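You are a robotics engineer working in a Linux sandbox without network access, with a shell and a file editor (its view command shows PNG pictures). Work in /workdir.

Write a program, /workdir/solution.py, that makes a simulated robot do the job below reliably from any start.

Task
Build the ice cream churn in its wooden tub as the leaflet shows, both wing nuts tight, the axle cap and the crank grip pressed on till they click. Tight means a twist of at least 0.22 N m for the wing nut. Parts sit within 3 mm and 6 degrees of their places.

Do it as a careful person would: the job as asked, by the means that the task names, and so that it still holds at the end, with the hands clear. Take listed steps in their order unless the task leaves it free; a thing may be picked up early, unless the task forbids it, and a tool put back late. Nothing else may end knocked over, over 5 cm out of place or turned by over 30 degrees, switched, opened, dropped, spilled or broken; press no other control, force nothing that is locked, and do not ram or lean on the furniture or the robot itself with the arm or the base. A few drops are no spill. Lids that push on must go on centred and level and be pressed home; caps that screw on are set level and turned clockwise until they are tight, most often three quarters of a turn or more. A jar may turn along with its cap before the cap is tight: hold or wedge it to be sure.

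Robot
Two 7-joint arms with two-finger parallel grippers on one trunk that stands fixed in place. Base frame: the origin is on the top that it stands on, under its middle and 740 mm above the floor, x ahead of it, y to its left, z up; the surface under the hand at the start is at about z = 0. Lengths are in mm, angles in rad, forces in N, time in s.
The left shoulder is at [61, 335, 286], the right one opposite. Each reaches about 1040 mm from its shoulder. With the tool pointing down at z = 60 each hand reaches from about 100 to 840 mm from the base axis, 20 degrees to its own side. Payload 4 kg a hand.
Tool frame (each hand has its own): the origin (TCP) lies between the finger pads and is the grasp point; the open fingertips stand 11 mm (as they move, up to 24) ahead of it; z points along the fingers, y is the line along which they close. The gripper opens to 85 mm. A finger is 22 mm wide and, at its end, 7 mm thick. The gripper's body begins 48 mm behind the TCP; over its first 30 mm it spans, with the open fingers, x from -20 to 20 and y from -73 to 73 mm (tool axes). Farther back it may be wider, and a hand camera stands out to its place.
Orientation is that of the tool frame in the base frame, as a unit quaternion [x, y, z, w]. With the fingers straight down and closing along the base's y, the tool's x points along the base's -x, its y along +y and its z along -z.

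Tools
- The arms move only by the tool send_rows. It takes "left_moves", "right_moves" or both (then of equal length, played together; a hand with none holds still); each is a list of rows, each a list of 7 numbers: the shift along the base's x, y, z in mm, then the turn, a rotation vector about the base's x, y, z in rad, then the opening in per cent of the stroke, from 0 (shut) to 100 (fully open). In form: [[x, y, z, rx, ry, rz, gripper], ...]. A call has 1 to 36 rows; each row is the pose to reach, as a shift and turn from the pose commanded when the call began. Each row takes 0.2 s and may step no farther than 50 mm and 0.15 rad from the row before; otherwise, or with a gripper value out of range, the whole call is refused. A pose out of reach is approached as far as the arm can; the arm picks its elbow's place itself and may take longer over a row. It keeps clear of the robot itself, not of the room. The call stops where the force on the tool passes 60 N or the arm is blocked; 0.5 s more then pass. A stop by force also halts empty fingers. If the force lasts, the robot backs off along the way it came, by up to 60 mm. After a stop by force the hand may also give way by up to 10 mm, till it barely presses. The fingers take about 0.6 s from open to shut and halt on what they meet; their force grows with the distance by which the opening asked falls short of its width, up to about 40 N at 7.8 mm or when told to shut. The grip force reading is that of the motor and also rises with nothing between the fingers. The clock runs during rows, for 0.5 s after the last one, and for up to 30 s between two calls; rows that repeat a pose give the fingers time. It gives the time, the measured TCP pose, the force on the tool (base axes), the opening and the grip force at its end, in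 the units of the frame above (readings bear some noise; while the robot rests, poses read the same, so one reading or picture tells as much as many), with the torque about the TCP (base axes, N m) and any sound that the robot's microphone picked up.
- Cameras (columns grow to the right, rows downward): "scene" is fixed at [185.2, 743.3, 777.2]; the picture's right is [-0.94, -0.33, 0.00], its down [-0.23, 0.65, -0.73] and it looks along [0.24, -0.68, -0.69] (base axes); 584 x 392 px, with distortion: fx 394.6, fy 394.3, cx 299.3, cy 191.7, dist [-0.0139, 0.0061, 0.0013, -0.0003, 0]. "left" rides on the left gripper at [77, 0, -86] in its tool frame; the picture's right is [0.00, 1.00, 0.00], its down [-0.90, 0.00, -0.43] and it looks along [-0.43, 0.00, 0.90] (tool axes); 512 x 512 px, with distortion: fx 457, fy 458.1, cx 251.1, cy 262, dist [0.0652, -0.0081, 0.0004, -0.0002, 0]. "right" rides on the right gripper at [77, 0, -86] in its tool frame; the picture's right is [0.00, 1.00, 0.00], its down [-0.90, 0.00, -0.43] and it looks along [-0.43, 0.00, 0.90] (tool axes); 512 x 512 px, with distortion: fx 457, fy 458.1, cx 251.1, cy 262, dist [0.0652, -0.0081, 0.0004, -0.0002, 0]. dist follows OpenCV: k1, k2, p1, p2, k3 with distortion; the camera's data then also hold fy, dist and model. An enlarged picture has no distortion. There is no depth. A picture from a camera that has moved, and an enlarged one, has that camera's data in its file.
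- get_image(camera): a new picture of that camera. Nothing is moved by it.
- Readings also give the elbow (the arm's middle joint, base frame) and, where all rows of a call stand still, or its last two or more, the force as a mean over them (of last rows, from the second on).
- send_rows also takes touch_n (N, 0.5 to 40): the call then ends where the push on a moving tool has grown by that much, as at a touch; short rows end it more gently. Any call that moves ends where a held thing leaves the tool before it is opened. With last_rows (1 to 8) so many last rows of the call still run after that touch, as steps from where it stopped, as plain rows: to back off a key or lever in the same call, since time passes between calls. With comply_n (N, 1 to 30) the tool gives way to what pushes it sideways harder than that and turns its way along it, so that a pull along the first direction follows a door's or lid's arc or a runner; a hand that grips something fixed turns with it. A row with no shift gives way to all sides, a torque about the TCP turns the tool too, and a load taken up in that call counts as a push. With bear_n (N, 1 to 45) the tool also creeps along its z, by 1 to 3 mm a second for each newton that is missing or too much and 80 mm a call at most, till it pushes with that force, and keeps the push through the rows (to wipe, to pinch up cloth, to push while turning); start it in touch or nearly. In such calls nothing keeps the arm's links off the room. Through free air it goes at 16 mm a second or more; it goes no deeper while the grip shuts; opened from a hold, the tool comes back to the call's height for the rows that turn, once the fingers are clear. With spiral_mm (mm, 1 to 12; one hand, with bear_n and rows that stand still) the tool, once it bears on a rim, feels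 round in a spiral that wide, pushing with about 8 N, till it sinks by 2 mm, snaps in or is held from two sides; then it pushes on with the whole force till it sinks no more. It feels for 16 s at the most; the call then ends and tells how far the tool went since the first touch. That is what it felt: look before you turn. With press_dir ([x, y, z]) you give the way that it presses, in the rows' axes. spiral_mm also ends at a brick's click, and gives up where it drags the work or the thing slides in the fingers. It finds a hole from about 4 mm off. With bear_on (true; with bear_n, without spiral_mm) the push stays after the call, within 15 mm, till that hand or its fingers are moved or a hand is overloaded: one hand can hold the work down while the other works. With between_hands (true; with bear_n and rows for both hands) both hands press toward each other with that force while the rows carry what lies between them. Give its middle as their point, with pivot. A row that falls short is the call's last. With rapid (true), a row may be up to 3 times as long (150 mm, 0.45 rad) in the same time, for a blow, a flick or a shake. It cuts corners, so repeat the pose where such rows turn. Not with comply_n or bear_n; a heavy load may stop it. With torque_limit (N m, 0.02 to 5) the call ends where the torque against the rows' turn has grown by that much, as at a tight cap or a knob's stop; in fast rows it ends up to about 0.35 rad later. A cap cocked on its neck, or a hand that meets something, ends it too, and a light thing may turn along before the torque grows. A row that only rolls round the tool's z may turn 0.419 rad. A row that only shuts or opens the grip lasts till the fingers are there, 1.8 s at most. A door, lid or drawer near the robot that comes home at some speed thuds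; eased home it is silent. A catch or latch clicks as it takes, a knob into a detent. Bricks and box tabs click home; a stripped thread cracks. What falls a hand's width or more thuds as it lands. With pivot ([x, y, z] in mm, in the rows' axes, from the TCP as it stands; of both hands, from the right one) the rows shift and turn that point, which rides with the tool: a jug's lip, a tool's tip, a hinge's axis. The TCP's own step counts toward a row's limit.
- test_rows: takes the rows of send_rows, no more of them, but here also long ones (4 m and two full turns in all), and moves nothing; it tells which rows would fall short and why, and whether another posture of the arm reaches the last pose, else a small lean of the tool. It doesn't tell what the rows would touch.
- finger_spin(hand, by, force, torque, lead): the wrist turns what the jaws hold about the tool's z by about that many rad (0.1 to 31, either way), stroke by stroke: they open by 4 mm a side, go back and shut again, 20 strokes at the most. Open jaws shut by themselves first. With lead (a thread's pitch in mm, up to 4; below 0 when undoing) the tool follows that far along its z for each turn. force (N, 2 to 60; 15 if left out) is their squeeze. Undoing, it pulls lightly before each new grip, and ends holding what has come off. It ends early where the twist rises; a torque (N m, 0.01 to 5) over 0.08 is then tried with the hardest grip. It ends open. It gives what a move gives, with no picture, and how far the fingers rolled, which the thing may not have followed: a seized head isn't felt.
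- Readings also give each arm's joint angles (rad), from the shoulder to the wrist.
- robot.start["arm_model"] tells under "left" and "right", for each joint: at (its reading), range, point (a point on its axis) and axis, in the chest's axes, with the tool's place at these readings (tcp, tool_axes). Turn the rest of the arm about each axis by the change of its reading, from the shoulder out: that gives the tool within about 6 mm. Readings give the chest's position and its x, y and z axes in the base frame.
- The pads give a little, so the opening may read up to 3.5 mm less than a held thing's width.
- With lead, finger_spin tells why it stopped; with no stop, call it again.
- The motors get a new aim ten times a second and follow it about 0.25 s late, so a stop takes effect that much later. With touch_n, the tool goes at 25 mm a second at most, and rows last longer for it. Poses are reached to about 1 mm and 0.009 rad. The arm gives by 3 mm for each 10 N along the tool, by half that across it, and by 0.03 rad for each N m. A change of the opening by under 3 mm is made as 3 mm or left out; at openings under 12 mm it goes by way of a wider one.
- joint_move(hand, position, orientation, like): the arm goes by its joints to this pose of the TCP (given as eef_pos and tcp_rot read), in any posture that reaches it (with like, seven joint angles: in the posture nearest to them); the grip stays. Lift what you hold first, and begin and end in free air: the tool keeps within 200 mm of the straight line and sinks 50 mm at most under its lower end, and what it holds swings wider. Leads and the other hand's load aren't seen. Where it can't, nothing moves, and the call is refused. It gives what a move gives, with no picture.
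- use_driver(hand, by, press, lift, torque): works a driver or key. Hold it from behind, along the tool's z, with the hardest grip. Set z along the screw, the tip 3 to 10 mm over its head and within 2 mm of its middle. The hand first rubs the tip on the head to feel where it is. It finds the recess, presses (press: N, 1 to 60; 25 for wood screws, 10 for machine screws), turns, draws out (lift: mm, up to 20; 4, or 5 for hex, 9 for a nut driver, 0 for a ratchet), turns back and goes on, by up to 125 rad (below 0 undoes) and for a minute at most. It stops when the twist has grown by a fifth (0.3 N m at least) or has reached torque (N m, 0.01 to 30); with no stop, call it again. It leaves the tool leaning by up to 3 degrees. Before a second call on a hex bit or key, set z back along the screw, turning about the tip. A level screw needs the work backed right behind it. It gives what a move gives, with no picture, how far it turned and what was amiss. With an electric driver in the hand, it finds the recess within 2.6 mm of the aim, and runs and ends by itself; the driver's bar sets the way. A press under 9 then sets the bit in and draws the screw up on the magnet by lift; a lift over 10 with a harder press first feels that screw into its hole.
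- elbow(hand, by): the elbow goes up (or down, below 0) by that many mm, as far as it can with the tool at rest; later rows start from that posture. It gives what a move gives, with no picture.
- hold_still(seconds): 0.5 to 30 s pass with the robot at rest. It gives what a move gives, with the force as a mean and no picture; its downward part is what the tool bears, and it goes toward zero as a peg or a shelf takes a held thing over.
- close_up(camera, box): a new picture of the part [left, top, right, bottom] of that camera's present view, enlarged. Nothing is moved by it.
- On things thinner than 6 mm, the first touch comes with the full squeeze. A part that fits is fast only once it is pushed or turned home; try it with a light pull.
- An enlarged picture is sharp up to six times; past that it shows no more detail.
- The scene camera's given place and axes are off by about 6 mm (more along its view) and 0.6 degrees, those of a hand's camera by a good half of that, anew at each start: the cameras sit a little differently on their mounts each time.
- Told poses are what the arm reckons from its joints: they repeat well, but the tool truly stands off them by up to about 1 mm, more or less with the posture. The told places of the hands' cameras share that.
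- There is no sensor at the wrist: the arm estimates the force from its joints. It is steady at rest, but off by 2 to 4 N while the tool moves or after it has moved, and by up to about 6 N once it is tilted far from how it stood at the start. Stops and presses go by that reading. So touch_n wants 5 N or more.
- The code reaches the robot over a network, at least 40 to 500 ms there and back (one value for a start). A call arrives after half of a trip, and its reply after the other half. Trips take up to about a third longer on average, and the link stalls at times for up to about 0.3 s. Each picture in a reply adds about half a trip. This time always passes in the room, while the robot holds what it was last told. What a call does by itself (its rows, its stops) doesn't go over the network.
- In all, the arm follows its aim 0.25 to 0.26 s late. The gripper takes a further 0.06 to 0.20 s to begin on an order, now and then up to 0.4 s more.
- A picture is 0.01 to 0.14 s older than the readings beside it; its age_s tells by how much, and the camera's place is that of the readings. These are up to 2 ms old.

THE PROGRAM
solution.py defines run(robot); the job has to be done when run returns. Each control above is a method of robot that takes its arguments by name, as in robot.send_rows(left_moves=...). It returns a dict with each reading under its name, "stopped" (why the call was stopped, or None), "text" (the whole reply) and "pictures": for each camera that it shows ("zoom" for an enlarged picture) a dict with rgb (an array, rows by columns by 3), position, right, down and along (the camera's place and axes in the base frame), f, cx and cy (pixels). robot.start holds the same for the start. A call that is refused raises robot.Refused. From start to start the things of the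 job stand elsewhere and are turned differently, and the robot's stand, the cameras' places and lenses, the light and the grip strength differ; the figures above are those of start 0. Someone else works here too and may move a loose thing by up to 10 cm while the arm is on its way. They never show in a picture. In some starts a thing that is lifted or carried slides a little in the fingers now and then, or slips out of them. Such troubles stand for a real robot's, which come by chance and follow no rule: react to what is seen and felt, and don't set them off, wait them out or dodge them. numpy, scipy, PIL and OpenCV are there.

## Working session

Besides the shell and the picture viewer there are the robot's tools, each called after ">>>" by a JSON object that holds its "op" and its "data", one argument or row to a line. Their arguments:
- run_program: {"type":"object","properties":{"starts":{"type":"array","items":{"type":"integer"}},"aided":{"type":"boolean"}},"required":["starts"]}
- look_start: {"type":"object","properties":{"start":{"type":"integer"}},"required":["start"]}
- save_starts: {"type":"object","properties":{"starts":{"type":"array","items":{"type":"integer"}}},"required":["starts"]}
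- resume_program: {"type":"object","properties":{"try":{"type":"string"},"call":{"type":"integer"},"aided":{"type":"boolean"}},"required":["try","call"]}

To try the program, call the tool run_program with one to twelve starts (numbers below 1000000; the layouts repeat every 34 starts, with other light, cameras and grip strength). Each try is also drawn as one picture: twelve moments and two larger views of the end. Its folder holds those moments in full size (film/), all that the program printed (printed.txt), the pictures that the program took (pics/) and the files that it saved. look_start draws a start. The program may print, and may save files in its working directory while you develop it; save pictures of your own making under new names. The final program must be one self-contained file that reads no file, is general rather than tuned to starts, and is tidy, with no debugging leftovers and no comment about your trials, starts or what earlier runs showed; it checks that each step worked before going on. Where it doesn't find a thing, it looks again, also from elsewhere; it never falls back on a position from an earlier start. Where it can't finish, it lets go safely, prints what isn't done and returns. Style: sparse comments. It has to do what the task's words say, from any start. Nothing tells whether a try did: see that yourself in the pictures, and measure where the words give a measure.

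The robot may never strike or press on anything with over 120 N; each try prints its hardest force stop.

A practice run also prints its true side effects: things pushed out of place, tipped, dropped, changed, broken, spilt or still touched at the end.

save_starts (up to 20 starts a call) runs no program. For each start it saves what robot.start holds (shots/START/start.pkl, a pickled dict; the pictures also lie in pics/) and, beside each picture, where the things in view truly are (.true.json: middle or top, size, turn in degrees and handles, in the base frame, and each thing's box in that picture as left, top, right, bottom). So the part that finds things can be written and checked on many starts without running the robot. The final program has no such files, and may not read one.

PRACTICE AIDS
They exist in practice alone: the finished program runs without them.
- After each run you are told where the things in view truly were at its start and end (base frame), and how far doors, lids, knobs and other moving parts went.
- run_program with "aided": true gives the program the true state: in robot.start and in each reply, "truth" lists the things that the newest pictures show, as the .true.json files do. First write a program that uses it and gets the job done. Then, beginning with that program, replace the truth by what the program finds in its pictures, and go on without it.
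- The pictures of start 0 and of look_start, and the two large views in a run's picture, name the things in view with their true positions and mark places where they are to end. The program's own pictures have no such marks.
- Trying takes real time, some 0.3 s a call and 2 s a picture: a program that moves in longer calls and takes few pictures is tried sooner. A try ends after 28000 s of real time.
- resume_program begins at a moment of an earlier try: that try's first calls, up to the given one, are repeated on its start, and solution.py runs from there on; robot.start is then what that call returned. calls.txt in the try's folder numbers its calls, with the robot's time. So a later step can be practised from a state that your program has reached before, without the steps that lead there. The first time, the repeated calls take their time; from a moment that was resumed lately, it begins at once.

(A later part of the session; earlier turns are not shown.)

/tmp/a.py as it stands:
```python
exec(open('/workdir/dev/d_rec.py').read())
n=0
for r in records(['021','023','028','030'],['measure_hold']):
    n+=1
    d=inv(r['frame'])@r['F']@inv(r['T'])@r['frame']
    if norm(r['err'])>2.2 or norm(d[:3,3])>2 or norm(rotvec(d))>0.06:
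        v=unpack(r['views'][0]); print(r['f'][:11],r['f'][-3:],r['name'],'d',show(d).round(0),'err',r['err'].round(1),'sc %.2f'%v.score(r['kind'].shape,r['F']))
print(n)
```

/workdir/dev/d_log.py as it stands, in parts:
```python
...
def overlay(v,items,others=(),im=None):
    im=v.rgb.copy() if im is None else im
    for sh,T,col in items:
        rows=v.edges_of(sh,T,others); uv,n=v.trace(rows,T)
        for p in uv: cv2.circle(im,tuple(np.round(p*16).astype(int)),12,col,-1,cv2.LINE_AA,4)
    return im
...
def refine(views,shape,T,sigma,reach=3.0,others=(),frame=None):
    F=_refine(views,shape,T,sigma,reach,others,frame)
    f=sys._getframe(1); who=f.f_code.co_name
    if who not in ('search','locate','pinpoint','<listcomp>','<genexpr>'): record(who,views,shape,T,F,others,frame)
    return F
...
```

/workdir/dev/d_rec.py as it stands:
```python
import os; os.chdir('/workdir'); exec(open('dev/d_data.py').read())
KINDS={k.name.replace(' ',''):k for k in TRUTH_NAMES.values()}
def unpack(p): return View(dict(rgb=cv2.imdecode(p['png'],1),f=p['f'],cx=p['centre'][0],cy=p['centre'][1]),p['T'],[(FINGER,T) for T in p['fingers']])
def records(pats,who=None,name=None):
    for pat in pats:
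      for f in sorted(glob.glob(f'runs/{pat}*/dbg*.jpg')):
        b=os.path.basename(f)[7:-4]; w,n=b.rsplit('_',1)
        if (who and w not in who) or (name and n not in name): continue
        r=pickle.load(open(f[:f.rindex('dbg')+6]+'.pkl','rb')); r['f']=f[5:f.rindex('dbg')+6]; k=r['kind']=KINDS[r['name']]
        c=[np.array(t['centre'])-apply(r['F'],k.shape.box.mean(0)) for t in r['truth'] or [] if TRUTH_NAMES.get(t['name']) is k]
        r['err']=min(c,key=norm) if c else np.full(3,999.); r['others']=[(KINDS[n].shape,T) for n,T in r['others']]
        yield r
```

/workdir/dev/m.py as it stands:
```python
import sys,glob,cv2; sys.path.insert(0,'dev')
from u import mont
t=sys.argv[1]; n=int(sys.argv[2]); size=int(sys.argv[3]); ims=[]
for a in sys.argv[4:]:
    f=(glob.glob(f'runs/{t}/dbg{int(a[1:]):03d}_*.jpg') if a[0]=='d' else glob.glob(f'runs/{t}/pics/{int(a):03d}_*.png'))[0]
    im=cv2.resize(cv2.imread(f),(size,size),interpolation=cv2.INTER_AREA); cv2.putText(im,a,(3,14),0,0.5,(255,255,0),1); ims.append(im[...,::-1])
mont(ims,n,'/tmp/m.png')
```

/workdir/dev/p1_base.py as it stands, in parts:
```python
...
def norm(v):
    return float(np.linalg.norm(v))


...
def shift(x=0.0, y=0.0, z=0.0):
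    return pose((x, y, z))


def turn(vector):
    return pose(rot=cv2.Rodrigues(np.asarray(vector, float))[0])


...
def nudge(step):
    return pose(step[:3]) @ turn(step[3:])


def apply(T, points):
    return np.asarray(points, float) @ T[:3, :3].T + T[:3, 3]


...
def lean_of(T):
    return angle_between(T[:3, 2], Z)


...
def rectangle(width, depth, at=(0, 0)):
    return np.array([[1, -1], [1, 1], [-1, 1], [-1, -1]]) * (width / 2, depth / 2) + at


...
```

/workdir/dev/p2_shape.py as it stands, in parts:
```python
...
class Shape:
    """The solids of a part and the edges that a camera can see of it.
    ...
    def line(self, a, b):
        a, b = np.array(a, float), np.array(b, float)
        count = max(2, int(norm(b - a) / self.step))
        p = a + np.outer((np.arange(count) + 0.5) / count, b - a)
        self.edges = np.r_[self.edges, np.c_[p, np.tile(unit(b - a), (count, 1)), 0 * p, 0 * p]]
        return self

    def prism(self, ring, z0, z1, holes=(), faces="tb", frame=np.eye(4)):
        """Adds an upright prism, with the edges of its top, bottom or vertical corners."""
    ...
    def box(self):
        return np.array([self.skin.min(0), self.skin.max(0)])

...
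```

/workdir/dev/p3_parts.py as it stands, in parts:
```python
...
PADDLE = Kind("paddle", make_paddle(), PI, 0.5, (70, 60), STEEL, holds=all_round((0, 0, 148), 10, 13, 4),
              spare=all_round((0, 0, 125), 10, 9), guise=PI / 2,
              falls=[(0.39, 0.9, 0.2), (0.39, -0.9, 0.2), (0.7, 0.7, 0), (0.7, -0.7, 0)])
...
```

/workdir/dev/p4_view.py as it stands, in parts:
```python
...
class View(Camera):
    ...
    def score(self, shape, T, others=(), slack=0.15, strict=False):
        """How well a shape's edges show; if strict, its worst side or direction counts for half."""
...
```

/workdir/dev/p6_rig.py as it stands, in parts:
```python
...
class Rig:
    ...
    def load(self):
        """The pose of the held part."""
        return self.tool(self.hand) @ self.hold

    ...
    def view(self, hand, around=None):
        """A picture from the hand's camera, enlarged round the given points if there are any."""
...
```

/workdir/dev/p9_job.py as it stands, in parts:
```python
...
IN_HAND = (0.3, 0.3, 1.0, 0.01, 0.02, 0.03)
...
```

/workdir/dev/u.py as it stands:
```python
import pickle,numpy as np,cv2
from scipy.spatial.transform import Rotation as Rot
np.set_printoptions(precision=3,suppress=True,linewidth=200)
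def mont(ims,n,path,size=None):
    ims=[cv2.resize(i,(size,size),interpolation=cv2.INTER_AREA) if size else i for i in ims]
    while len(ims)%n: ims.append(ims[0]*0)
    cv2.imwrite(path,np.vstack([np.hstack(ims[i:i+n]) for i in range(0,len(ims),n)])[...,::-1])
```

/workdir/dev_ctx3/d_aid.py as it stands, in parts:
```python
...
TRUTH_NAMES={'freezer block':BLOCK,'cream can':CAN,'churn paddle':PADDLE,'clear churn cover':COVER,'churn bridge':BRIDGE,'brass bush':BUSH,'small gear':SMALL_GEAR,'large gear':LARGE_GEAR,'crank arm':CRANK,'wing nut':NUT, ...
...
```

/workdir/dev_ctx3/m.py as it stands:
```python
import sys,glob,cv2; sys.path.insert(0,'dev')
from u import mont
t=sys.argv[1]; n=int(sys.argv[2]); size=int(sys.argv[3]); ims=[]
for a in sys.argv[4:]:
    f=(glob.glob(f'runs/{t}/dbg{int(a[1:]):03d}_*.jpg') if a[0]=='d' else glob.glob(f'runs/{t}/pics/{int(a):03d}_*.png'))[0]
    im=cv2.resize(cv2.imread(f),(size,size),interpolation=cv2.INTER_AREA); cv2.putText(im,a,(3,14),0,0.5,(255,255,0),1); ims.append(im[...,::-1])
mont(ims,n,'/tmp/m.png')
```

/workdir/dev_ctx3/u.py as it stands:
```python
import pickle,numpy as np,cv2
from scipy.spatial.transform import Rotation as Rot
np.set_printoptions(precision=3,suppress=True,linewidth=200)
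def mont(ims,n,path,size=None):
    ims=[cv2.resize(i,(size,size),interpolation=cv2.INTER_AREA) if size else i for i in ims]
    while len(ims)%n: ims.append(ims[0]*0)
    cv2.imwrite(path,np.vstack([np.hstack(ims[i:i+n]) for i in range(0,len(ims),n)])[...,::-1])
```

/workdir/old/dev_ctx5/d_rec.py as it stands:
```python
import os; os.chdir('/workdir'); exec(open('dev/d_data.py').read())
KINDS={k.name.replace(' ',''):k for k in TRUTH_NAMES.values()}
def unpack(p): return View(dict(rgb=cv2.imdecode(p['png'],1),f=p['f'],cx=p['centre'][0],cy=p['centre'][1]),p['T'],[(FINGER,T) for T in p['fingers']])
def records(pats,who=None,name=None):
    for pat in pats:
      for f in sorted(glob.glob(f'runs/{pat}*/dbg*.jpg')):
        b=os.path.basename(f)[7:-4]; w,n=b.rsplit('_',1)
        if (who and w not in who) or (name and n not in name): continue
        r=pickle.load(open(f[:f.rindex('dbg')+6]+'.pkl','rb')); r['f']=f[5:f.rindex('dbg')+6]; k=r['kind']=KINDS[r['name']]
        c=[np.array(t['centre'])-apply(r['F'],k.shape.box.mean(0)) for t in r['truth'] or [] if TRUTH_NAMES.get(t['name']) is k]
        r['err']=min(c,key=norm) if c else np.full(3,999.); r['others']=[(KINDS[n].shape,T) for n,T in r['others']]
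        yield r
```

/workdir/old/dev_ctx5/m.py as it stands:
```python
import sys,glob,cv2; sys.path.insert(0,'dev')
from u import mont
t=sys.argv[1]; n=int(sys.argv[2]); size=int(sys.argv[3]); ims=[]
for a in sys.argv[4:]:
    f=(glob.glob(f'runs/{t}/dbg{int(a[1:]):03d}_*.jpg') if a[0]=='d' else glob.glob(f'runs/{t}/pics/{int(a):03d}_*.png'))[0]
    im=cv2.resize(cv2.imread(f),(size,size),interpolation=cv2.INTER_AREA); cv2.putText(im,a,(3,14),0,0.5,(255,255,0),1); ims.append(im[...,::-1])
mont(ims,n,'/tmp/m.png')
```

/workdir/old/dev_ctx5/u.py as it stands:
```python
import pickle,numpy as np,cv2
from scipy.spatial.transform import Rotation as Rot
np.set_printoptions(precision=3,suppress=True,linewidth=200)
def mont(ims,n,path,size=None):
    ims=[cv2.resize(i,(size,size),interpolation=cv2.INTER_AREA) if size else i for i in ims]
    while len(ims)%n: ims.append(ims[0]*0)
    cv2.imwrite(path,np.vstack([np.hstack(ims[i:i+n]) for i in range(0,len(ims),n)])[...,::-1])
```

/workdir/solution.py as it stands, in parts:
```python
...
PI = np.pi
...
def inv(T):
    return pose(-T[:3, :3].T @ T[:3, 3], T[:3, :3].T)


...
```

```bash
cd /workdir; sed -i "s/\['021','023','028','030'\]/['028','030']/; s/norm(r\['err'\])>2.2 or norm(d\[:3,3\])>2 or norm(rotvec(d))>0.06/norm(r['err'])>3.5 or norm(d[:3,3])>3.5 or norm(rotvec(d))>0.15/" /tmp/a.py; python3 /tmp/a.py 2>&1 | sed 's/\. / /g; s/  */ /g' | head -50
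```

```text
028_start0/ 088 wingnut d [ 0 -1 -0 -0 2 -8.] err [3 2 4.3] sc 0.30
028_start0/ 091 wingnut d [ 1 -1 1 -0 -3 -8.] err [3.1 2.1 4.7] sc 0.30
028_start0/ 112 wingnut d [ 0 -0 -1 -1 -4 -3.] err [ 2.1 -3 5.3] sc 0.37
028_start0/ 113 wingnut d [ 0 -0 0 -1 3 -4.] err [ 1.6 -2 2.6] sc 0.33
028_start0/ 114 wingnut d [ 0 -0 1 -0 1 -3.] err [ 1.6 -2.2 3.6] sc 0.36
028_start0/ 168 crankgrip d [ 0 -0 0 0 0 -0.] err [-1.9 -3.4 -0.1] sc 0.17
028_start0/ 169 crankgrip d [ 0 -0 -0 1 -3 5.] err [-8.9 1.5 2.5] sc 0.27
028_start0/ 172 crankgrip d [-0 -0 -2 0 4 4.] err [-7.8 1.1 2.2] sc 0.29
028_start0/ 173 crankgrip d [ 0 -0 0 -0 -2 -1.] err [ 3.7 -5.4 2.5] sc 0.13
028_start0/ 174 crankgrip d [-0 0 -0 0 0 1.] err [2.9 0.4 7.1] sc 0.24
028_start0/ 175 crankgrip d [-0 0 -0 0 1 1.] err [2.9 0.3 6.9] sc 0.24
028_start0/ 176 crankgrip d [0 0 0 0 0 0.] err [3.5 1.6 6.3] sc 0.13
028_start0/ 177 crankgrip d [ 0 0 1 -0 -0 2.] err [ 4.1 1.4 13.5] sc 0.26
028_start0/ 178 crankgrip d [ 0 0 1 0 -0 1.] err [6.3 6.7 6.1] sc 0.07
028_start0/ 179 crankgrip d [ 0 1 0 -0 1 1.] err [ 6.6 5.5 13.1] sc 0.07
028_start17 129 wingnut d [ 0 -0 -0 -1 -4 -3.] err [4.6 0.9 7.4] sc 0.33
028_start17 131 wingnut d [ 0 -0 -2 -1 -1 -4.] err [4.3 0.8 6.2] sc 0.26
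028_start17 132 wingnut d [ 0 -0 1 -1 1 -4.] err [3.7 0.7 4.9] sc 0.30
028_start17 133 wingnut d [ 0 0 1 -0 -6 -2.] err [5.2 1.1 8.4] sc 0.25
028_start17 194 crankgrip d [-0 0 -2 0 3 1.] err [4.2 5.6 8.2] sc 0.16
028_start17 195 crankgrip d [ 0 0 -0 -0 0 1.] err [3.9 5.9 9.3] sc 0.17
028_start17 196 crankgrip d [ 0 -0 -0 -0 -0 -0.] err [ 1.7 -1.9 4.6] sc 0.07
028_start17 197 crankgrip d [ 0 0 1 -3 -1 -8.] err [ 2.3 5.6 10.1] sc 0.18
028_start17 198 crankgrip d [-1 0 -2 0 0 2.] err [2.1 0.8 5.8] sc 0.15
028_start17 200 crankgrip d [-0 1 -2 -1 3 -1.] err [-6.8 1.7 7.9] sc 0.32
028_start17 201 crankgrip d [-0 1 -2 -0 -0 5.] err [-5.9 0.7 8.8] sc 0.33
028_start17 202 crankgrip d [ 0 3 -3 -1 4 4.] err [-1.7 0.6 5.4] sc 0.56
028_start17 203 crankgrip d [ 0 1 -2 -0 -2 -2.] err [-2.6 -0.5 6.7] sc 0.30
028_start17 204 crankgrip d [-1 1 -3 -0 3 2.] err [-4 0.1 1.6] sc 0.30
028_start5/ 128 wingnut d [ 0 -0 -0 0 -4 -2.] err [ 4.8 -1.8 7 ] sc 0.25
028_start5/ 129 wingnut d [ 1 -1 1 -1 -2 -6.] err [ 3.3 -1.6 5 ] sc 0.29
028_start5/ 130 wingnut d [ 0 -1 1 -0 3 -6.] err [ 3.2 -1.6 4.5] sc 0.32
030_start10 086 wingnut d [ 0 -0 -1 -0 -1 -6.] err [3.7 2.1 6.8] sc 0.31
030_start10 087 wingnut d [-0 -0 -2 -0 2 -6.] err [3.3 2 5.7] sc 0.35
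030_start10 088 wingnut d [ 0 -0 1 -1 -4 -5.] err [3.9 2.2 7.9] sc 0.36
030_start10 110 wingnut d [ 0 0 1 0 3 -0.] err [-0.6 -3.4 4.3] sc 0.31
030_start10 112 wingnut d [-0 0 0 0 2 0.] err [-0.7 -4 3.7] sc 0.26
030_start10 113 wingnut d [ 0 0 2 0 -1 0.] err [-0.6 -3.7 4.7] sc 0.30
030_start10 191 crankgrip d [ 0 0 0 -0 0 1.] err [0.7 4 0.1] sc 0.20
030_start10 194 crankgrip d [ 0 1 -2 -2 -0 -0.] err [ 1.6 -0.7 9.1] sc 0.50
030_start10 195 crankgrip d [ 1 2 -5 -1 6 -6.] err [ 0.2 -0.4 5.7] sc 0.53
030_start10 196 crankgrip d [ 2 2 -6 -1 4 -6.] err [0.2 0 4.8] sc 0.59
030_start11 044 freezerblock d [-0 0 0 -0 0 0.] err [ 0 0 -3.5] sc 0.67
030_start11 064 paddle d [-0 0 -0 -1 -1 0.] err [ 0.9 -0.1 -16.9] sc 0.46
030_start11 065 paddle d [-0 0 0 0 0 1.] err [ 0.4 0.7 -20 ] sc 0.45
030_start11 068 paddle d [ 0 0 -0 0 0 0.] err [ -0.7 0.9 -20 ] sc 0.44
030_start11 070 paddle d [ 0 -0 0 -0 0 1.] err [ -0.3 -0.8 -20.2] sc 0.35
030_start11 073 paddle d [ 0 -0 0 0 0 1.] err [ -0.9 -1.5 -19.2] sc 0.35
030_start11 075 paddle d [-0 0 0 -0 -0 1.] err [ -0.2 0.2 -19.1] sc 0.41
030_start11 078 paddle d [-0 0 -0 0 -0 1.] err [ -0.5 0 -19.1] sc 0.41
```

```bash
cd /workdir; python3 dev/m.py 030_start10 4 300 d86 d88 d110 d89 d191 d194 d195 d196; grep -E "\[(86|88|110|19[0-7])\]" runs/030_start10/log.txt | sed 's/\. / /g; s/  */ /g'| cut -c1-180
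```

```text
 [86] measure_hold wingnut d=[ 0.2 -0.4 -0.7 -0.1 -1.4 -5.7] sc=0.15>0.30/191 at [440.1 263.8 23.2 -0.2 1.4 36.5] true-est=[3.7 2.1 6.8] yaw=-143.0 tilt=0
 [88] measure_hold wingnut d=[ 0.5 -0.3 0.6 -0.6 -4 -4.6] sc=0.10>0.36/183 at [440.5 263.9 22.1 -0.5 -2.9 35.4] true-est=[3.9 2.2 7.9] yaw=-143.0 tilt=0
 [110] measure_hold wingnut d=[ 0.4 0 0.7 0 3 -0 ] sc=0.22>0.30/223 at [ 318.5 -173 25.7 -3.1 0.4 -11.8] true-est=[-0.6 -3.4 4.3] yaw=-12.0 tilt=0
 [190] approach crankgrip d=[ 0.2 0.3 -0.6 0 0 0.1] sc=0.55>0.80/114 at [484.4 8.2 9.8 81.3 40 66 ] true-est=[1.3 1.4 0.2] yaw=157.0 tilt=84
 [191] measure_hold crankgrip d=[ 0.1 0.5 0.4 -0.3 0.1 0.8] sc=0.19>0.19/72 at [485.1 8.9 40.9 81.5 39.7 65.3] true-est=[0.7 4 0.1] yaw=101.0 tilt=85
 [192] measure_hold crankgrip d=[ 0.6 2.2 -2.6 -0.9 3.6 -5.1] sc=0.30>0.59/113 at [487.2 12.7 31.3 63.5 23.8 74.6] true-est=[1.1 0.5 2.5] yaw=101.0 tilt=85
 [193] measure_hold crankgrip d=[ 0 2.3 -0.7 -0.6 0.1 -2.9] sc=0.20>0.49/110 at [486.8 12 33.8 60 22.2 72.7] true-est=[ 2.2 1.5 -1 ] yaw=101.0 tilt=85
 [194] measure_hold crankgrip d=[ 0.1 1.5 -2.5 -1.8 -0.1 -0.5] sc=0.21>0.48/82 at [484.2 13.6 31.9 82.5 38.2 66.7] true-est=[ 1.6 -0.7 9.1] yaw=101.0 tilt=85
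 [195] measure_hold crankgrip d=[ 1.4 2 -4.7 -0.9 5.7 -6.2] sc=0.20>0.53/116 at [487.6 13.5 28.6 65.4 24.9 75.6] true-est=[ 0.2 -0.4 5.7] yaw=101.0 tilt=85
 [196] measure_hold crankgrip d=[ 1.8 1.9 -6.3 -0.7 4 -6.5] sc=0.23>0.58/111 at [486.1 12.3 32.5 73.3 32 74.9] true-est=[0.2 0 4.8] yaw=101.0 tilt=85
 [197] measure_hold crankgrip d=[ 0 0.1 0 -0.1 0.2 -0 ] sc=0.65>0.69/113 at [ 531.3 -80.5 29.9 -0.3 -0.6 -179.8] true-est=[1.6 0.4 2.1] yaw=-121.0 tilt=24
```

View /tmp/m.png

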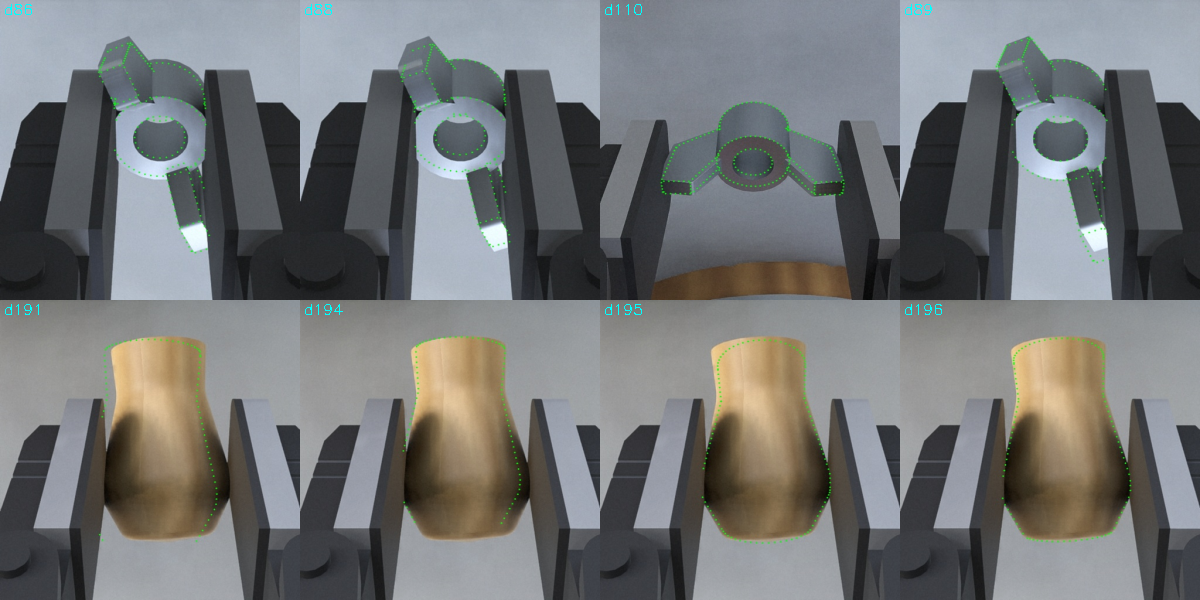

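```bash
cd /workdir; cat > /tmp/a.py <<'E'
exec(open('/workdir/dev/d_rec.py').read())
last=None
for r in records(['028','030'],['measure_hold'],['paddle']):
    key=r['views'][0]['png'].tobytes()[:3000]
    if key==last: continue
    last=key; v=unpack(r['views'][0]); sh=r['kind'].shape
    zs=np.arange(0,27,2.0)
    a=[v.score(sh,shift(z=-z)@r['F'],slack=0.8) for z in zs]
    k=int(np.argmax(a[2:]))+2
    T=refine([v],sh,shift(z=-zs[k])@r['F'],IN_HAND,2.5,frame=r['frame'])
    print(r['f'][:11],r['f'][-3:],'errz %.1f'%r['err'][2],'sc %.2f'%v.score(sh,r['F']),'best',zs[k],'%.2f vs %.2f'%(a[k],a[0]),'ref %.2f dz %.1f'%(v.score(sh,T),T[2,3]-r['F'][2,3]))
E
python3 /tmp/a.py 2>&1 | awk 'NR%3==1 || /start11/' | head -40; python3 dev/m.py 030_start11 3 330 d63 d64 d68
```

```text
028_start0/ 062 errz 0.5 sc 0.48 best 8.0 0.39 vs 0.39 ref 0.47 dz -8.0
028_start1/ 059 errz 0.1 sc 0.48 best 4.0 0.34 vs 0.38 ref 0.45 dz -3.8
028_start17 081 errz 0.2 sc 0.51 best 4.0 0.42 vs 0.43 ref 0.50 dz -4.5
028_start5/ 068 errz -0.1 sc 0.54 best 8.0 0.48 vs 0.45 ref 0.56 dz -8.1
030_start10 061 errz 1.2 sc 0.62 best 4.0 0.40 vs 0.49 ref 0.56 dz -4.5
030_start11 064 errz -16.9 sc 0.46 best 18.0 0.44 vs 0.38 ref 0.53 dz -17.6
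030_start11 065 errz -20.0 sc 0.45 best 20.0 0.48 vs 0.37 ref 0.56 dz -20.3
030_start11 068 errz -20.0 sc 0.44 best 20.0 0.45 vs 0.35 ref 0.50 dz -20.4
030_start11 070 errz -20.2 sc 0.35 best 20.0 0.33 vs 0.31 ref 0.57 dz -20.4
030_start11 073 errz -19.2 sc 0.35 best 20.0 0.34 vs 0.30 ref 0.50 dz -20.2
030_start11 075 errz -19.1 sc 0.41 best 20.0 0.41 vs 0.34 ref 0.47 dz -20.0
030_start11 078 errz -19.1 sc 0.41 best 20.0 0.42 vs 0.33 ref 0.49 dz -20.0
030_start11 079 errz -24.5 sc 0.32 best 24.0 0.34 vs 0.27 ref 0.57 dz -24.5
030_start11 087 errz 0.5 sc 0.46 best 4.0 0.47 vs 0.42 ref 0.55 dz -3.8
030_start11 088 errz 0.4 sc 0.55 best 4.0 0.49 vs 0.49 ref 0.59 dz -3.7
030_start11 091 errz 0.9 sc 0.53 best 4.0 0.45 vs 0.47 ref 0.55 dz -3.5
030_start13 067 errz -0.6 sc 0.64 best 4.0 0.43 vs 0.50 ref 0.63 dz -2.9
030_start2/ 056 errz 0.6 sc 0.42 best 6.0 0.33 vs 0.35 ref 0.42 dz -5.8
030_start3/ 076 errz -0.3 sc 0.68 best 4.0 0.49 vs 0.54 ref 0.63 dz -4.0
030_start4/ 066 errz -1.0 sc 0.53 best 4.0 0.40 vs 0.46 ref 0.52 dz -4.4
030_start9/ 064 errz 1.3 sc 0.54 best 4.0 0.41 vs 0.45 ref 0.49 dz -4.0
```

View /tmp/m.png

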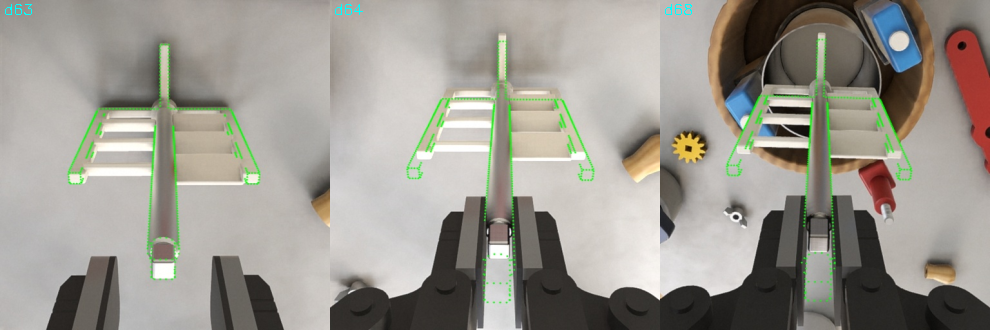

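```bash
cd /workdir; cat > /tmp/a.py <<'E'
exec(open('/workdir/dev/d_rec.py').read())
last=None
for r in records(['028','030'],['measure_hold'],['paddle']):
    key=r['views'][0]['png'].tobytes()[:3000]
    if key==last: continue
    last=key; v=unpack(r['views'][0]); sh=r['kind'].shape
    out=[]
    for z in np.arange(0,25,3.0):
        T=refine([v],sh,shift(z=-z)@r['F'],IN_HAND,2.5,frame=r['frame'])
        out.append((v.score(sh,T,strict=True),T[2,3]-r['F'][2,3]))
    b=max(out)
    print(r['f'][:11],r['f'][-3:],'errz %.1f'%r['err'][2],'first %.2f'%out[0][0],'best %.2f dz %.1f'%b, np.round([o[0] for o in out],2))
E
python3 /tmp/a.py 2>&1 | awk 'NR%3==1 || /start11/' | head -40
```

```text
028_start0/ 062 errz 0.5 first 0.42 best 0.42 dz 0.1 [0.42 0.36 0.38 0.4  0.33 0.23 0.18 0.18 0.13]
028_start1/ 059 errz 0.1 first 0.40 best 0.40 dz 0.0 [0.4  0.38 0.34 0.37 0.37 0.21 0.17 0.17 0.14]
028_start17 081 errz 0.2 first 0.46 best 0.46 dz -0.0 [0.46 0.39 0.38 0.4  0.36 0.16 0.18 0.16 0.15]
028_start5/ 068 errz -0.1 first 0.50 best 0.50 dz 0.2 [0.5  0.4  0.45 0.46 0.41 0.28 0.3  0.21 0.19]
030_start10 061 errz 1.2 first 0.58 best 0.58 dz -0.0 [0.58 0.48 0.48 0.36 0.33 0.35 0.34 0.26 0.2 ]
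030_start11 064 errz -16.9 first 0.34 best 0.47 dz -17.6 [0.34 0.33 0.33 0.37 0.29 0.42 0.47 0.39 0.41]
030_start11 065 errz -20.0 first 0.38 best 0.55 dz -20.8 [0.38 0.38 0.35 0.34 0.33 0.2  0.42 0.55 0.35]
030_start11 068 errz -20.0 first 0.34 best 0.48 dz -20.8 [0.34 0.31 0.31 0.28 0.24 0.33 0.39 0.48 0.35]
030_start11 070 errz -20.2 first 0.27 best 0.51 dz -20.9 [0.27 0.26 0.25 0.29 0.26 0.24 0.45 0.51 0.37]
030_start11 073 errz -19.2 first 0.24 best 0.46 dz -20.6 [0.24 0.27 0.3  0.28 0.25 0.31 0.42 0.46 0.35]
030_start11 075 errz -19.1 first 0.29 best 0.41 dz -20.5 [0.29 0.31 0.32 0.28 0.34 0.32 0.39 0.41 0.33]
030_start11 078 errz -19.1 first 0.32 best 0.43 dz -20.5 [0.32 0.26 0.3  0.3  0.29 0.32 0.42 0.43 0.35]
030_start11 079 errz -24.5 first 0.24 best 0.54 dz -24.5 [0.24 0.27 0.28 0.28 0.28 0.25 0.23 0.29 0.54]
030_start11 087 errz 0.5 first 0.41 best 0.52 dz -3.2 [0.41 0.52 0.42 0.37 0.33 0.3  0.23 0.24 0.25]
030_start11 088 errz 0.4 first 0.45 best 0.54 dz -3.1 [0.45 0.54 0.46 0.4  0.37 0.19 0.17 0.18 0.19]
030_start11 091 errz 0.9 first 0.43 best 0.51 dz -2.8 [0.43 0.51 0.39 0.32 0.17 0.14 0.14 0.15 0.15]
030_start13 067 errz -0.6 first 0.52 best 0.55 dz -2.3 [0.52 0.55 0.38 0.37 0.37 0.36 0.35 0.19 0.2 ]
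030_start2/ 056 errz 0.6 first 0.31 best 0.35 dz -8.7 [0.31 0.28 0.32 0.35 0.34 0.27 0.2  0.16 0.16]
030_start3/ 076 errz -0.3 first 0.60 best 0.60 dz 0.0 [0.6  0.43 0.4  0.4  0.4  0.34 0.33 0.27 0.23]
030_start4/ 066 errz -1.0 first 0.45 best 0.45 dz -0.0 [0.45 0.37 0.39 0.41 0.24 0.22 0.17 0.17 0.15]
030_start9/ 064 errz 1.3 first 0.50 best 0.50 dz -0.1 [0.5  0.4  0.41 0.43 0.41 0.34 0.19 0.21 0.15]
```

```bash
cd /workdir; cat > /tmp/a.py <<'E'
exec(open('/workdir/dev/d_rec.py').read())
def old(view,kind,load,frame):
    sh=kind.shape
    T = refine([view], sh, load, IN_HAND, 2.5, frame=frame)
    score = view.score(sh, T)
    if score < 0.7 * kind.clarity:
        slides = itertools.product((0, -4, 4), (0, 4, 8, 12), (0, -0.12, 0.12, -0.25, 0.25, -0.45, 0.45, -0.7, 0.7))
        poses = [frame @ nudge((x, 0, z, 0, tilt, 0)) @ inv(frame) @ load for x, z, tilt in slides]
        poses.sort(key=lambda T: -view.score(sh, T, slack=1.5))
        poses = [refine([view], sh, T, np.multiply(IN_HAND, 3), 4.0, frame=frame) for T in poses[:5]]
        score, T = max([(score, T)] + [(view.score(sh, T) - 0.06, T) for T in poses], key=lambda f: f[0])
    return score,T
def cands(view,kind,load,frame):
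    sh=kind.shape
    out=[refine([view], sh, load, IN_HAND, 2.5, frame=frame), refine([view], sh, load, np.multiply(IN_HAND,3), 3.0, frame=frame)]
    slides = itertools.product((0, -4, 4), range(0,25,4), (0, -0.12, 0.12, -0.25, 0.25, -0.45, 0.45, -0.7, 0.7))
    poses = [frame @ nudge((x, 0, z, 0, tilt, 0)) @ inv(frame) @ load for x, z, tilt in slides]
    poses.sort(key=lambda T: -view.score(sh, T, slack=1.2,strict=True))
    out+=[refine([view], sh, T, np.multiply(IN_HAND, 3), 3.0, frame=frame) for T in poses[:6]]
    return [(view.score(sh,T),view.score(sh,T,strict=True),T) for T in out]
last=None; R=[]
for r in records(sys.argv[2:],['measure_hold']):
    key=r['views'][0]['png'].tobytes()[:3000]
    if key==last: continue
    last=key; v=unpack(r['views'][0]); k=r['kind']
    ts=[t for t in r['truth'] if TRUTH_NAMES.get(t['name']) is k]
    if not ts: continue
    t=min(ts,key=lambda t:norm(np.array(t['centre'])-apply(r['T'],k.shape.box.mean(0))))
    t0=time.process_time(); c=cands(v,k,r['T'],r['frame'])
    R.append(dict(f=r['f'],name=r['name'],t=t,T=r['T'],frame=r['frame'],old=old(v,k,r['T'],r['frame']),c=c,cpu=time.process_time()-t0))
pickle.dump(R,open(sys.argv[1],'wb'))
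E
export OMP_NUM_THREADS=1; (timeout 560 python3 /tmp/a.py /tmp/h1.pkl 030_start1 030_start2 &  timeout 560 python3 /tmp/a.py /tmp/h2.pkl 030_start3 030_start4 030_start9 029; wait); ls -la /tmp/h?.pkl
```

```text
-rw-r--r-- 1 agent agent 395393 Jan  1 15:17 /tmp/h1.pkl
-rw-r--r-- 1 agent agent 253283 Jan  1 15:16 /tmp/h2.pkl
```

```bash
cd /workdir; cat > /tmp/b.py <<'E'
exec(open('/workdir/dev/d_rec.py').read())
R=pickle.load(open('/tmp/h1.pkl','rb'))+pickle.load(open('/tmp/h2.pkl','rb'))
print(len(R),np.mean([r['cpu'] for r in R]))
def err(r,T):
    k=KINDS[r['name']]; return norm(np.array(r['t']['centre'])-apply(T,k.shape.box.mean(0))), abs(np.degrees(lean_of(T))-r['t']['tilt'])
def pick(r,w,p1,p2):
    k=KINDS[r['name']]; pts=k.shape.sparse
    def m(i,c):
        mv=np.linalg.norm(apply(c[2],pts)-apply(r['T'],pts),axis=1).mean()
        return (1-w)*c[0]+w*c[1]-p1*(i>0)-p2*min(mv,8)
    return max(enumerate(r['c']),key=lambda ic:m(*ic))[1][2]
S={'old':lambda r:r['old'][1],'first':lambda r:r['c'][0][2]}
for w,p1,p2 in ((1,.06,0),(1,.03,.005),(1,.03,.008),(.5,.03,.004)): S[f'{w},{p1},{p2}']=lambda r,w=w,p1=p1,p2=p2:pick(r,w,p1,p2)
print(list(S))
for n in KINDS:
    rs=[r for r in R if r['name']==n]
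    if rs: print(n.ljust(12),len(rs),' | '.join('%.1f %.1f %.0f'%(np.mean([err(r,f(r))[0] for r in rs]),max(err(r,f(r))[0] for r in rs),max(err(r,f(r))[1] for r in rs)) for f in S.values()),' strict min/med %.2f %.2f'%(min(max(c[1] for c in r['c']) for r in rs)/KINDS[n].clarity,np.median([max(c[1] for c in r['c']) for r in rs])/KINDS[n].clarity))
f=S['1,0.03,0.005']
for r in R:
    e=err(r,f(r))
    if e[0]>3 or e[1]>5: print(r['f'],r['name'],np.round(e,1),[('%.2f'%c[1],*np.round(err(r,c[2])).astype(int).tolist()) for c in r['c'][:6]])
E
python3 /tmp/b.py
```

```text
292 0.8064256352328764
['old', 'first', '1,0.06,0', '1,0.03,0.005', '1,0.03,0.008', '0.5,0.03,0.004']
freezerblock 43 1.7 3.7 1 | 1.7 3.7 1 | 1.7 3.0 1 | 1.7 3.0 1 | 1.7 3.0 1 | 1.7 3.0 1  strict min/med 0.89 1.07
creamcan     22 0.9 1.4 1 | 0.9 1.4 1 | 0.9 1.6 1 | 1.0 1.6 1 | 1.0 1.6 1 | 0.9 1.6 1  strict min/med 0.82 1.32
paddle       29 6.1 20.2 2 | 6.4 24.5 2 | 2.1 5.8 2 | 2.0 5.8 2 | 2.0 5.8 2 | 2.0 5.8 2  strict min/med 0.71 1.01
cover        21 1.0 2.4 1 | 1.1 2.6 1 | 1.0 2.4 1 | 1.0 2.4 1 | 1.0 2.4 1 | 1.0 2.4 1  strict min/med 0.79 1.21
bridge       21 1.0 2.8 1 | 1.0 2.8 1 | 1.0 3.4 1 | 1.0 3.4 1 | 1.0 3.4 1 | 1.0 3.4 1  strict min/med 0.85 0.94
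bush         49 1.1 3.6 2 | 1.1 3.6 2 | 1.1 3.6 2 | 1.1 3.0 2 | 1.1 3.0 2 | 1.1 3.2 2  strict min/med 0.70 0.88
smallgear    12 1.0 2.4 1 | 1.0 2.4 1 | 1.0 2.4 1 | 1.1 2.4 1 | 1.1 2.4 1 | 1.2 2.4 1  strict min/med 1.01 1.10
largegear    12 1.2 2.1 1 | 1.2 2.1 1 | 1.2 2.1 1 | 1.2 2.1 1 | 1.2 2.1 1 | 1.2 2.1 1  strict min/med 0.93 0.99
crank        12 1.2 3.2 1 | 1.2 3.2 1 | 1.2 3.2 1 | 1.2 3.2 1 | 1.2 3.2 1 | 1.2 3.2 1  strict min/med 0.90 0.97
wingnut      37 1.1 2.9 3 | 1.1 2.9 3 | 1.1 2.9 3 | 1.2 2.9 3 | 1.2 2.9 3 | 1.2 2.9 3  strict min/med 0.42 0.75
axlecap      12 1.0 2.6 0 | 1.0 2.6 0 | 1.0 2.6 0 | 1.0 2.2 0 | 1.0 2.2 0 | 1.0 2.2 0  strict min/med 0.70 0.97
crankgrip    22 2.2 7.5 30 | 2.1 7.5 30 | 1.9 6.4 31 | 1.7 6.4 31 | 1.7 6.4 31 | 1.7 6.4 31  strict min/med 0.76 0.94
030_start10/dbg065 paddle [5.8 0.6] [('0.44', 1, 1), ('0.44', 1, 1), ('0.58', 6, 1), ('0.44', 1, 1), ('0.41', 10, 0), ('0.40', 12, 0)]
030_start11/dbg073 paddle [3.9 0.1] [('0.24', 19, 1), ('0.34', 19, 0), ('0.48', 2, 1), ('0.29', 17, 0), ('0.48', 4, 0), ('0.34', 19, 0)]
030_start11/dbg075 paddle [4.5 1.6] [('0.29', 19, 0), ('0.30', 19, 0), ('0.49', 2, 1), ('0.37', 6, 0), ('0.40', 1, 1), ('0.49', 4, 2)]
030_start11/dbg078 paddle [5.  1.5] [('0.32', 19, 0), ('0.28', 18, 0), ('0.49', 2, 1), ('0.36', 5, 0), ('0.50', 5, 2), ('0.46', 1, 1)]
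030_start11/dbg087 paddle [3.8 1.3] [('0.37', 2, 1), ('0.33', 3, 0), ('0.52', 4, 1), ('0.38', 8, 1), ('0.37', 11, 1), ('0.50', 1, 0)]
030_start11/dbg088 paddle [3.6 0.6] [('0.44', 2, 0), ('0.54', 3, 1), ('0.56', 4, 1), ('0.54', 3, 1), ('0.40', 8, 1), ('0.32', 11, 1)]
030_start11/dbg091 paddle [4.4 1.5] [('0.43', 2, 2), ('0.51', 3, 1), ('0.53', 4, 1), ('0.51', 3, 1), ('0.45', 9, 1), ('0.46', 11, 1)]
030_start13/dbg183 crankgrip [ 1.9 13.5] [('0.54', 1, 0), ('0.85', 1, 0), ('0.83', 2, 1), ('0.81', 2, 3), ('0.85', 1, 8), ('0.86', 2, 13)]
030_start3/dbg176 crankgrip [ 6.4 30.5] [('0.62', 7, 30), ('0.73', 6, 31), ('0.69', 5, 18), ('0.68', 4, 8), ('0.72', 6, 25), ('0.73', 6, 31)]
030_start4/dbg082 bridge [3.4 0.5] [('0.68', 3, 0), ('0.77', 3, 0), ('0.77', 3, 0), ('0.44', 3, 2), ('0.46', 2, 2), ('0.50', 3, 1)]
030_start4/dbg131 bush [3.  0.4] [('0.60', 4, 1), ('0.66', 3, 0), ('0.37', 2, 27), ('0.28', 1, 18), ('0.27', 3, 11), ('0.51', 1, 0)]
030_start4/dbg156 crank [3.2 0.2] [('0.87', 3, 0), ('0.88', 3, 0), ('0.88', 3, 0), ('0.88', 3, 0), ('0.83', 2, 2), ('0.88', 3, 0)]
030_start4/dbg164 crankgrip [ 1.5 13.9] [('0.62', 3, 1), ('0.66', 3, 1), ('0.69', 1, 14), ('0.34', 4, 13), ('0.04', 12, 14), ('0.66', 2, 7)]
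030_start4/dbg168 crankgrip [3.1 0.6] [('0.69', 3, 1), ('0.69', 3, 1), ('0.70', 3, 3), ('0.70', 3, 4), ('0.72', 3, 4), ('0.32', 5, 13)]
```

```bash
cd /workdir; cat > /tmp/a.py <<'E'
exec(open('/workdir/dev/d_rec.py').read())
ims=[]
for r in records(['030_start10','030_start11'],None,['paddle']):
    if r['f'] in ('030_start10/dbg060','030_start10/dbg065','030_start11/dbg086'):
        v=unpack(r['views'][-1]); print(r['f'],r['who'],r['err']); ims.append(overlay(v,[(PADDLE.shape,r['F'])],up=1.25))
mont(ims,3,'/tmp/m.png')
E
python3 /tmp/a.py
```

```text
030_start10/dbg060 approach [1.41 0.56 1.57]
030_start10/dbg065 measure_hold [0.16 0.01 0.94]
030_start11/dbg086 approach [ 1.03 -3.84  0.23]
```

View /tmp/m.png

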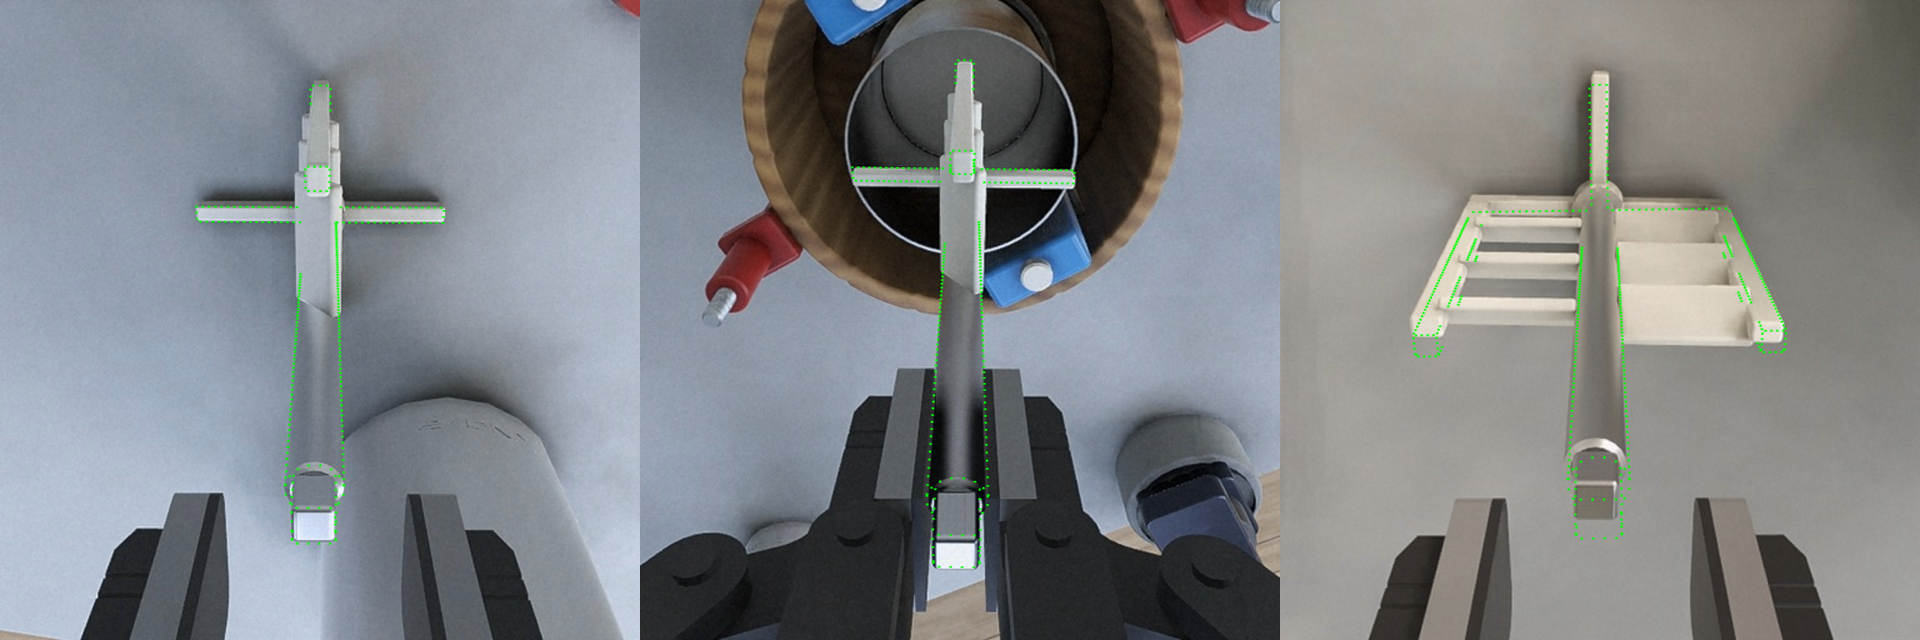

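```bash
cd /workdir; cat > /tmp/a.py <<'E'
exec(open('/workdir/dev/d_rec.py').read())
D=[]
for r in records(['023','028','030'],['approach'],['paddle']):
    if norm(r['err'][:2])<1.8:
        for p in r['views']: D.append([unpack(p),r['F']])
D=D[1::2]+D[::4]; print(len(D))
def slats(p):
    z0,pitch,h,t,a,x1=p; s=Shape(3.0)
    for side in (0,PI):
        for k in range(3):
            fr=turn(Z*side)@shift(20,0,z0+k*pitch)@turn(X*a)
            s.prism(rectangle(30,2*t),-h,h,faces='',frame=fr)
            for y,z in itertools.product((t,-t),(h,-h)): s.line(apply(fr,(-13,y,z)),apply(fr,(x1,y,z)))
    return s
def f(p,slack):
    s=slats(p); return np.mean([v.score(s,T,slack=slack) for v,T in D[:10]])
best=[]
for a in (-0.6,-0.4,0.4,0.6):
  for h in (6,9):
    for z0 in (26,30,34):
        p=(z0,32,h,1.3,a,13); best.append((f(p,0.6),p))
best.sort(reverse=True); print(best[:4])
rng=np.random.default_rng(0); sc,p=best[0]; p=np.array(p,float); sig=np.array([1.5,.8,1,.3,.06,0])
for it in range(260):
    if it==130: sig*=0.4; sc=f(p,0.2)
    q=p+rng.normal(0,1,6)*sig*(rng.random(6)<.5); s=f(q,0.5 if it<130 else 0.2)
    if s>sc: sc,p=s,q
print(sc,p)
mont([overlay(v,[(slats(p),T)]) for v,T in D[:4]],4,'/tmp/m.png')
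E
timeout 550 python3 /tmp/a.py
```

```text
21
[(np.float64(0.5052468255607154), (30, 32, 9, 1.3, 0.6, 13)), (np.float64(0.47766398203298827), (30, 32, 6, 1.3, 0.6, 13)), (np.float64(0.4704894458063705), (26, 32, 9, 1.3, 0.4, 13)), (np.float64(0.46472966696304485), (34, 32, 9, 1.3, 0.4, 13))]
0.8236545222656397 [30.31 32.06  7.3   1.09  0.63 13.  ]
```

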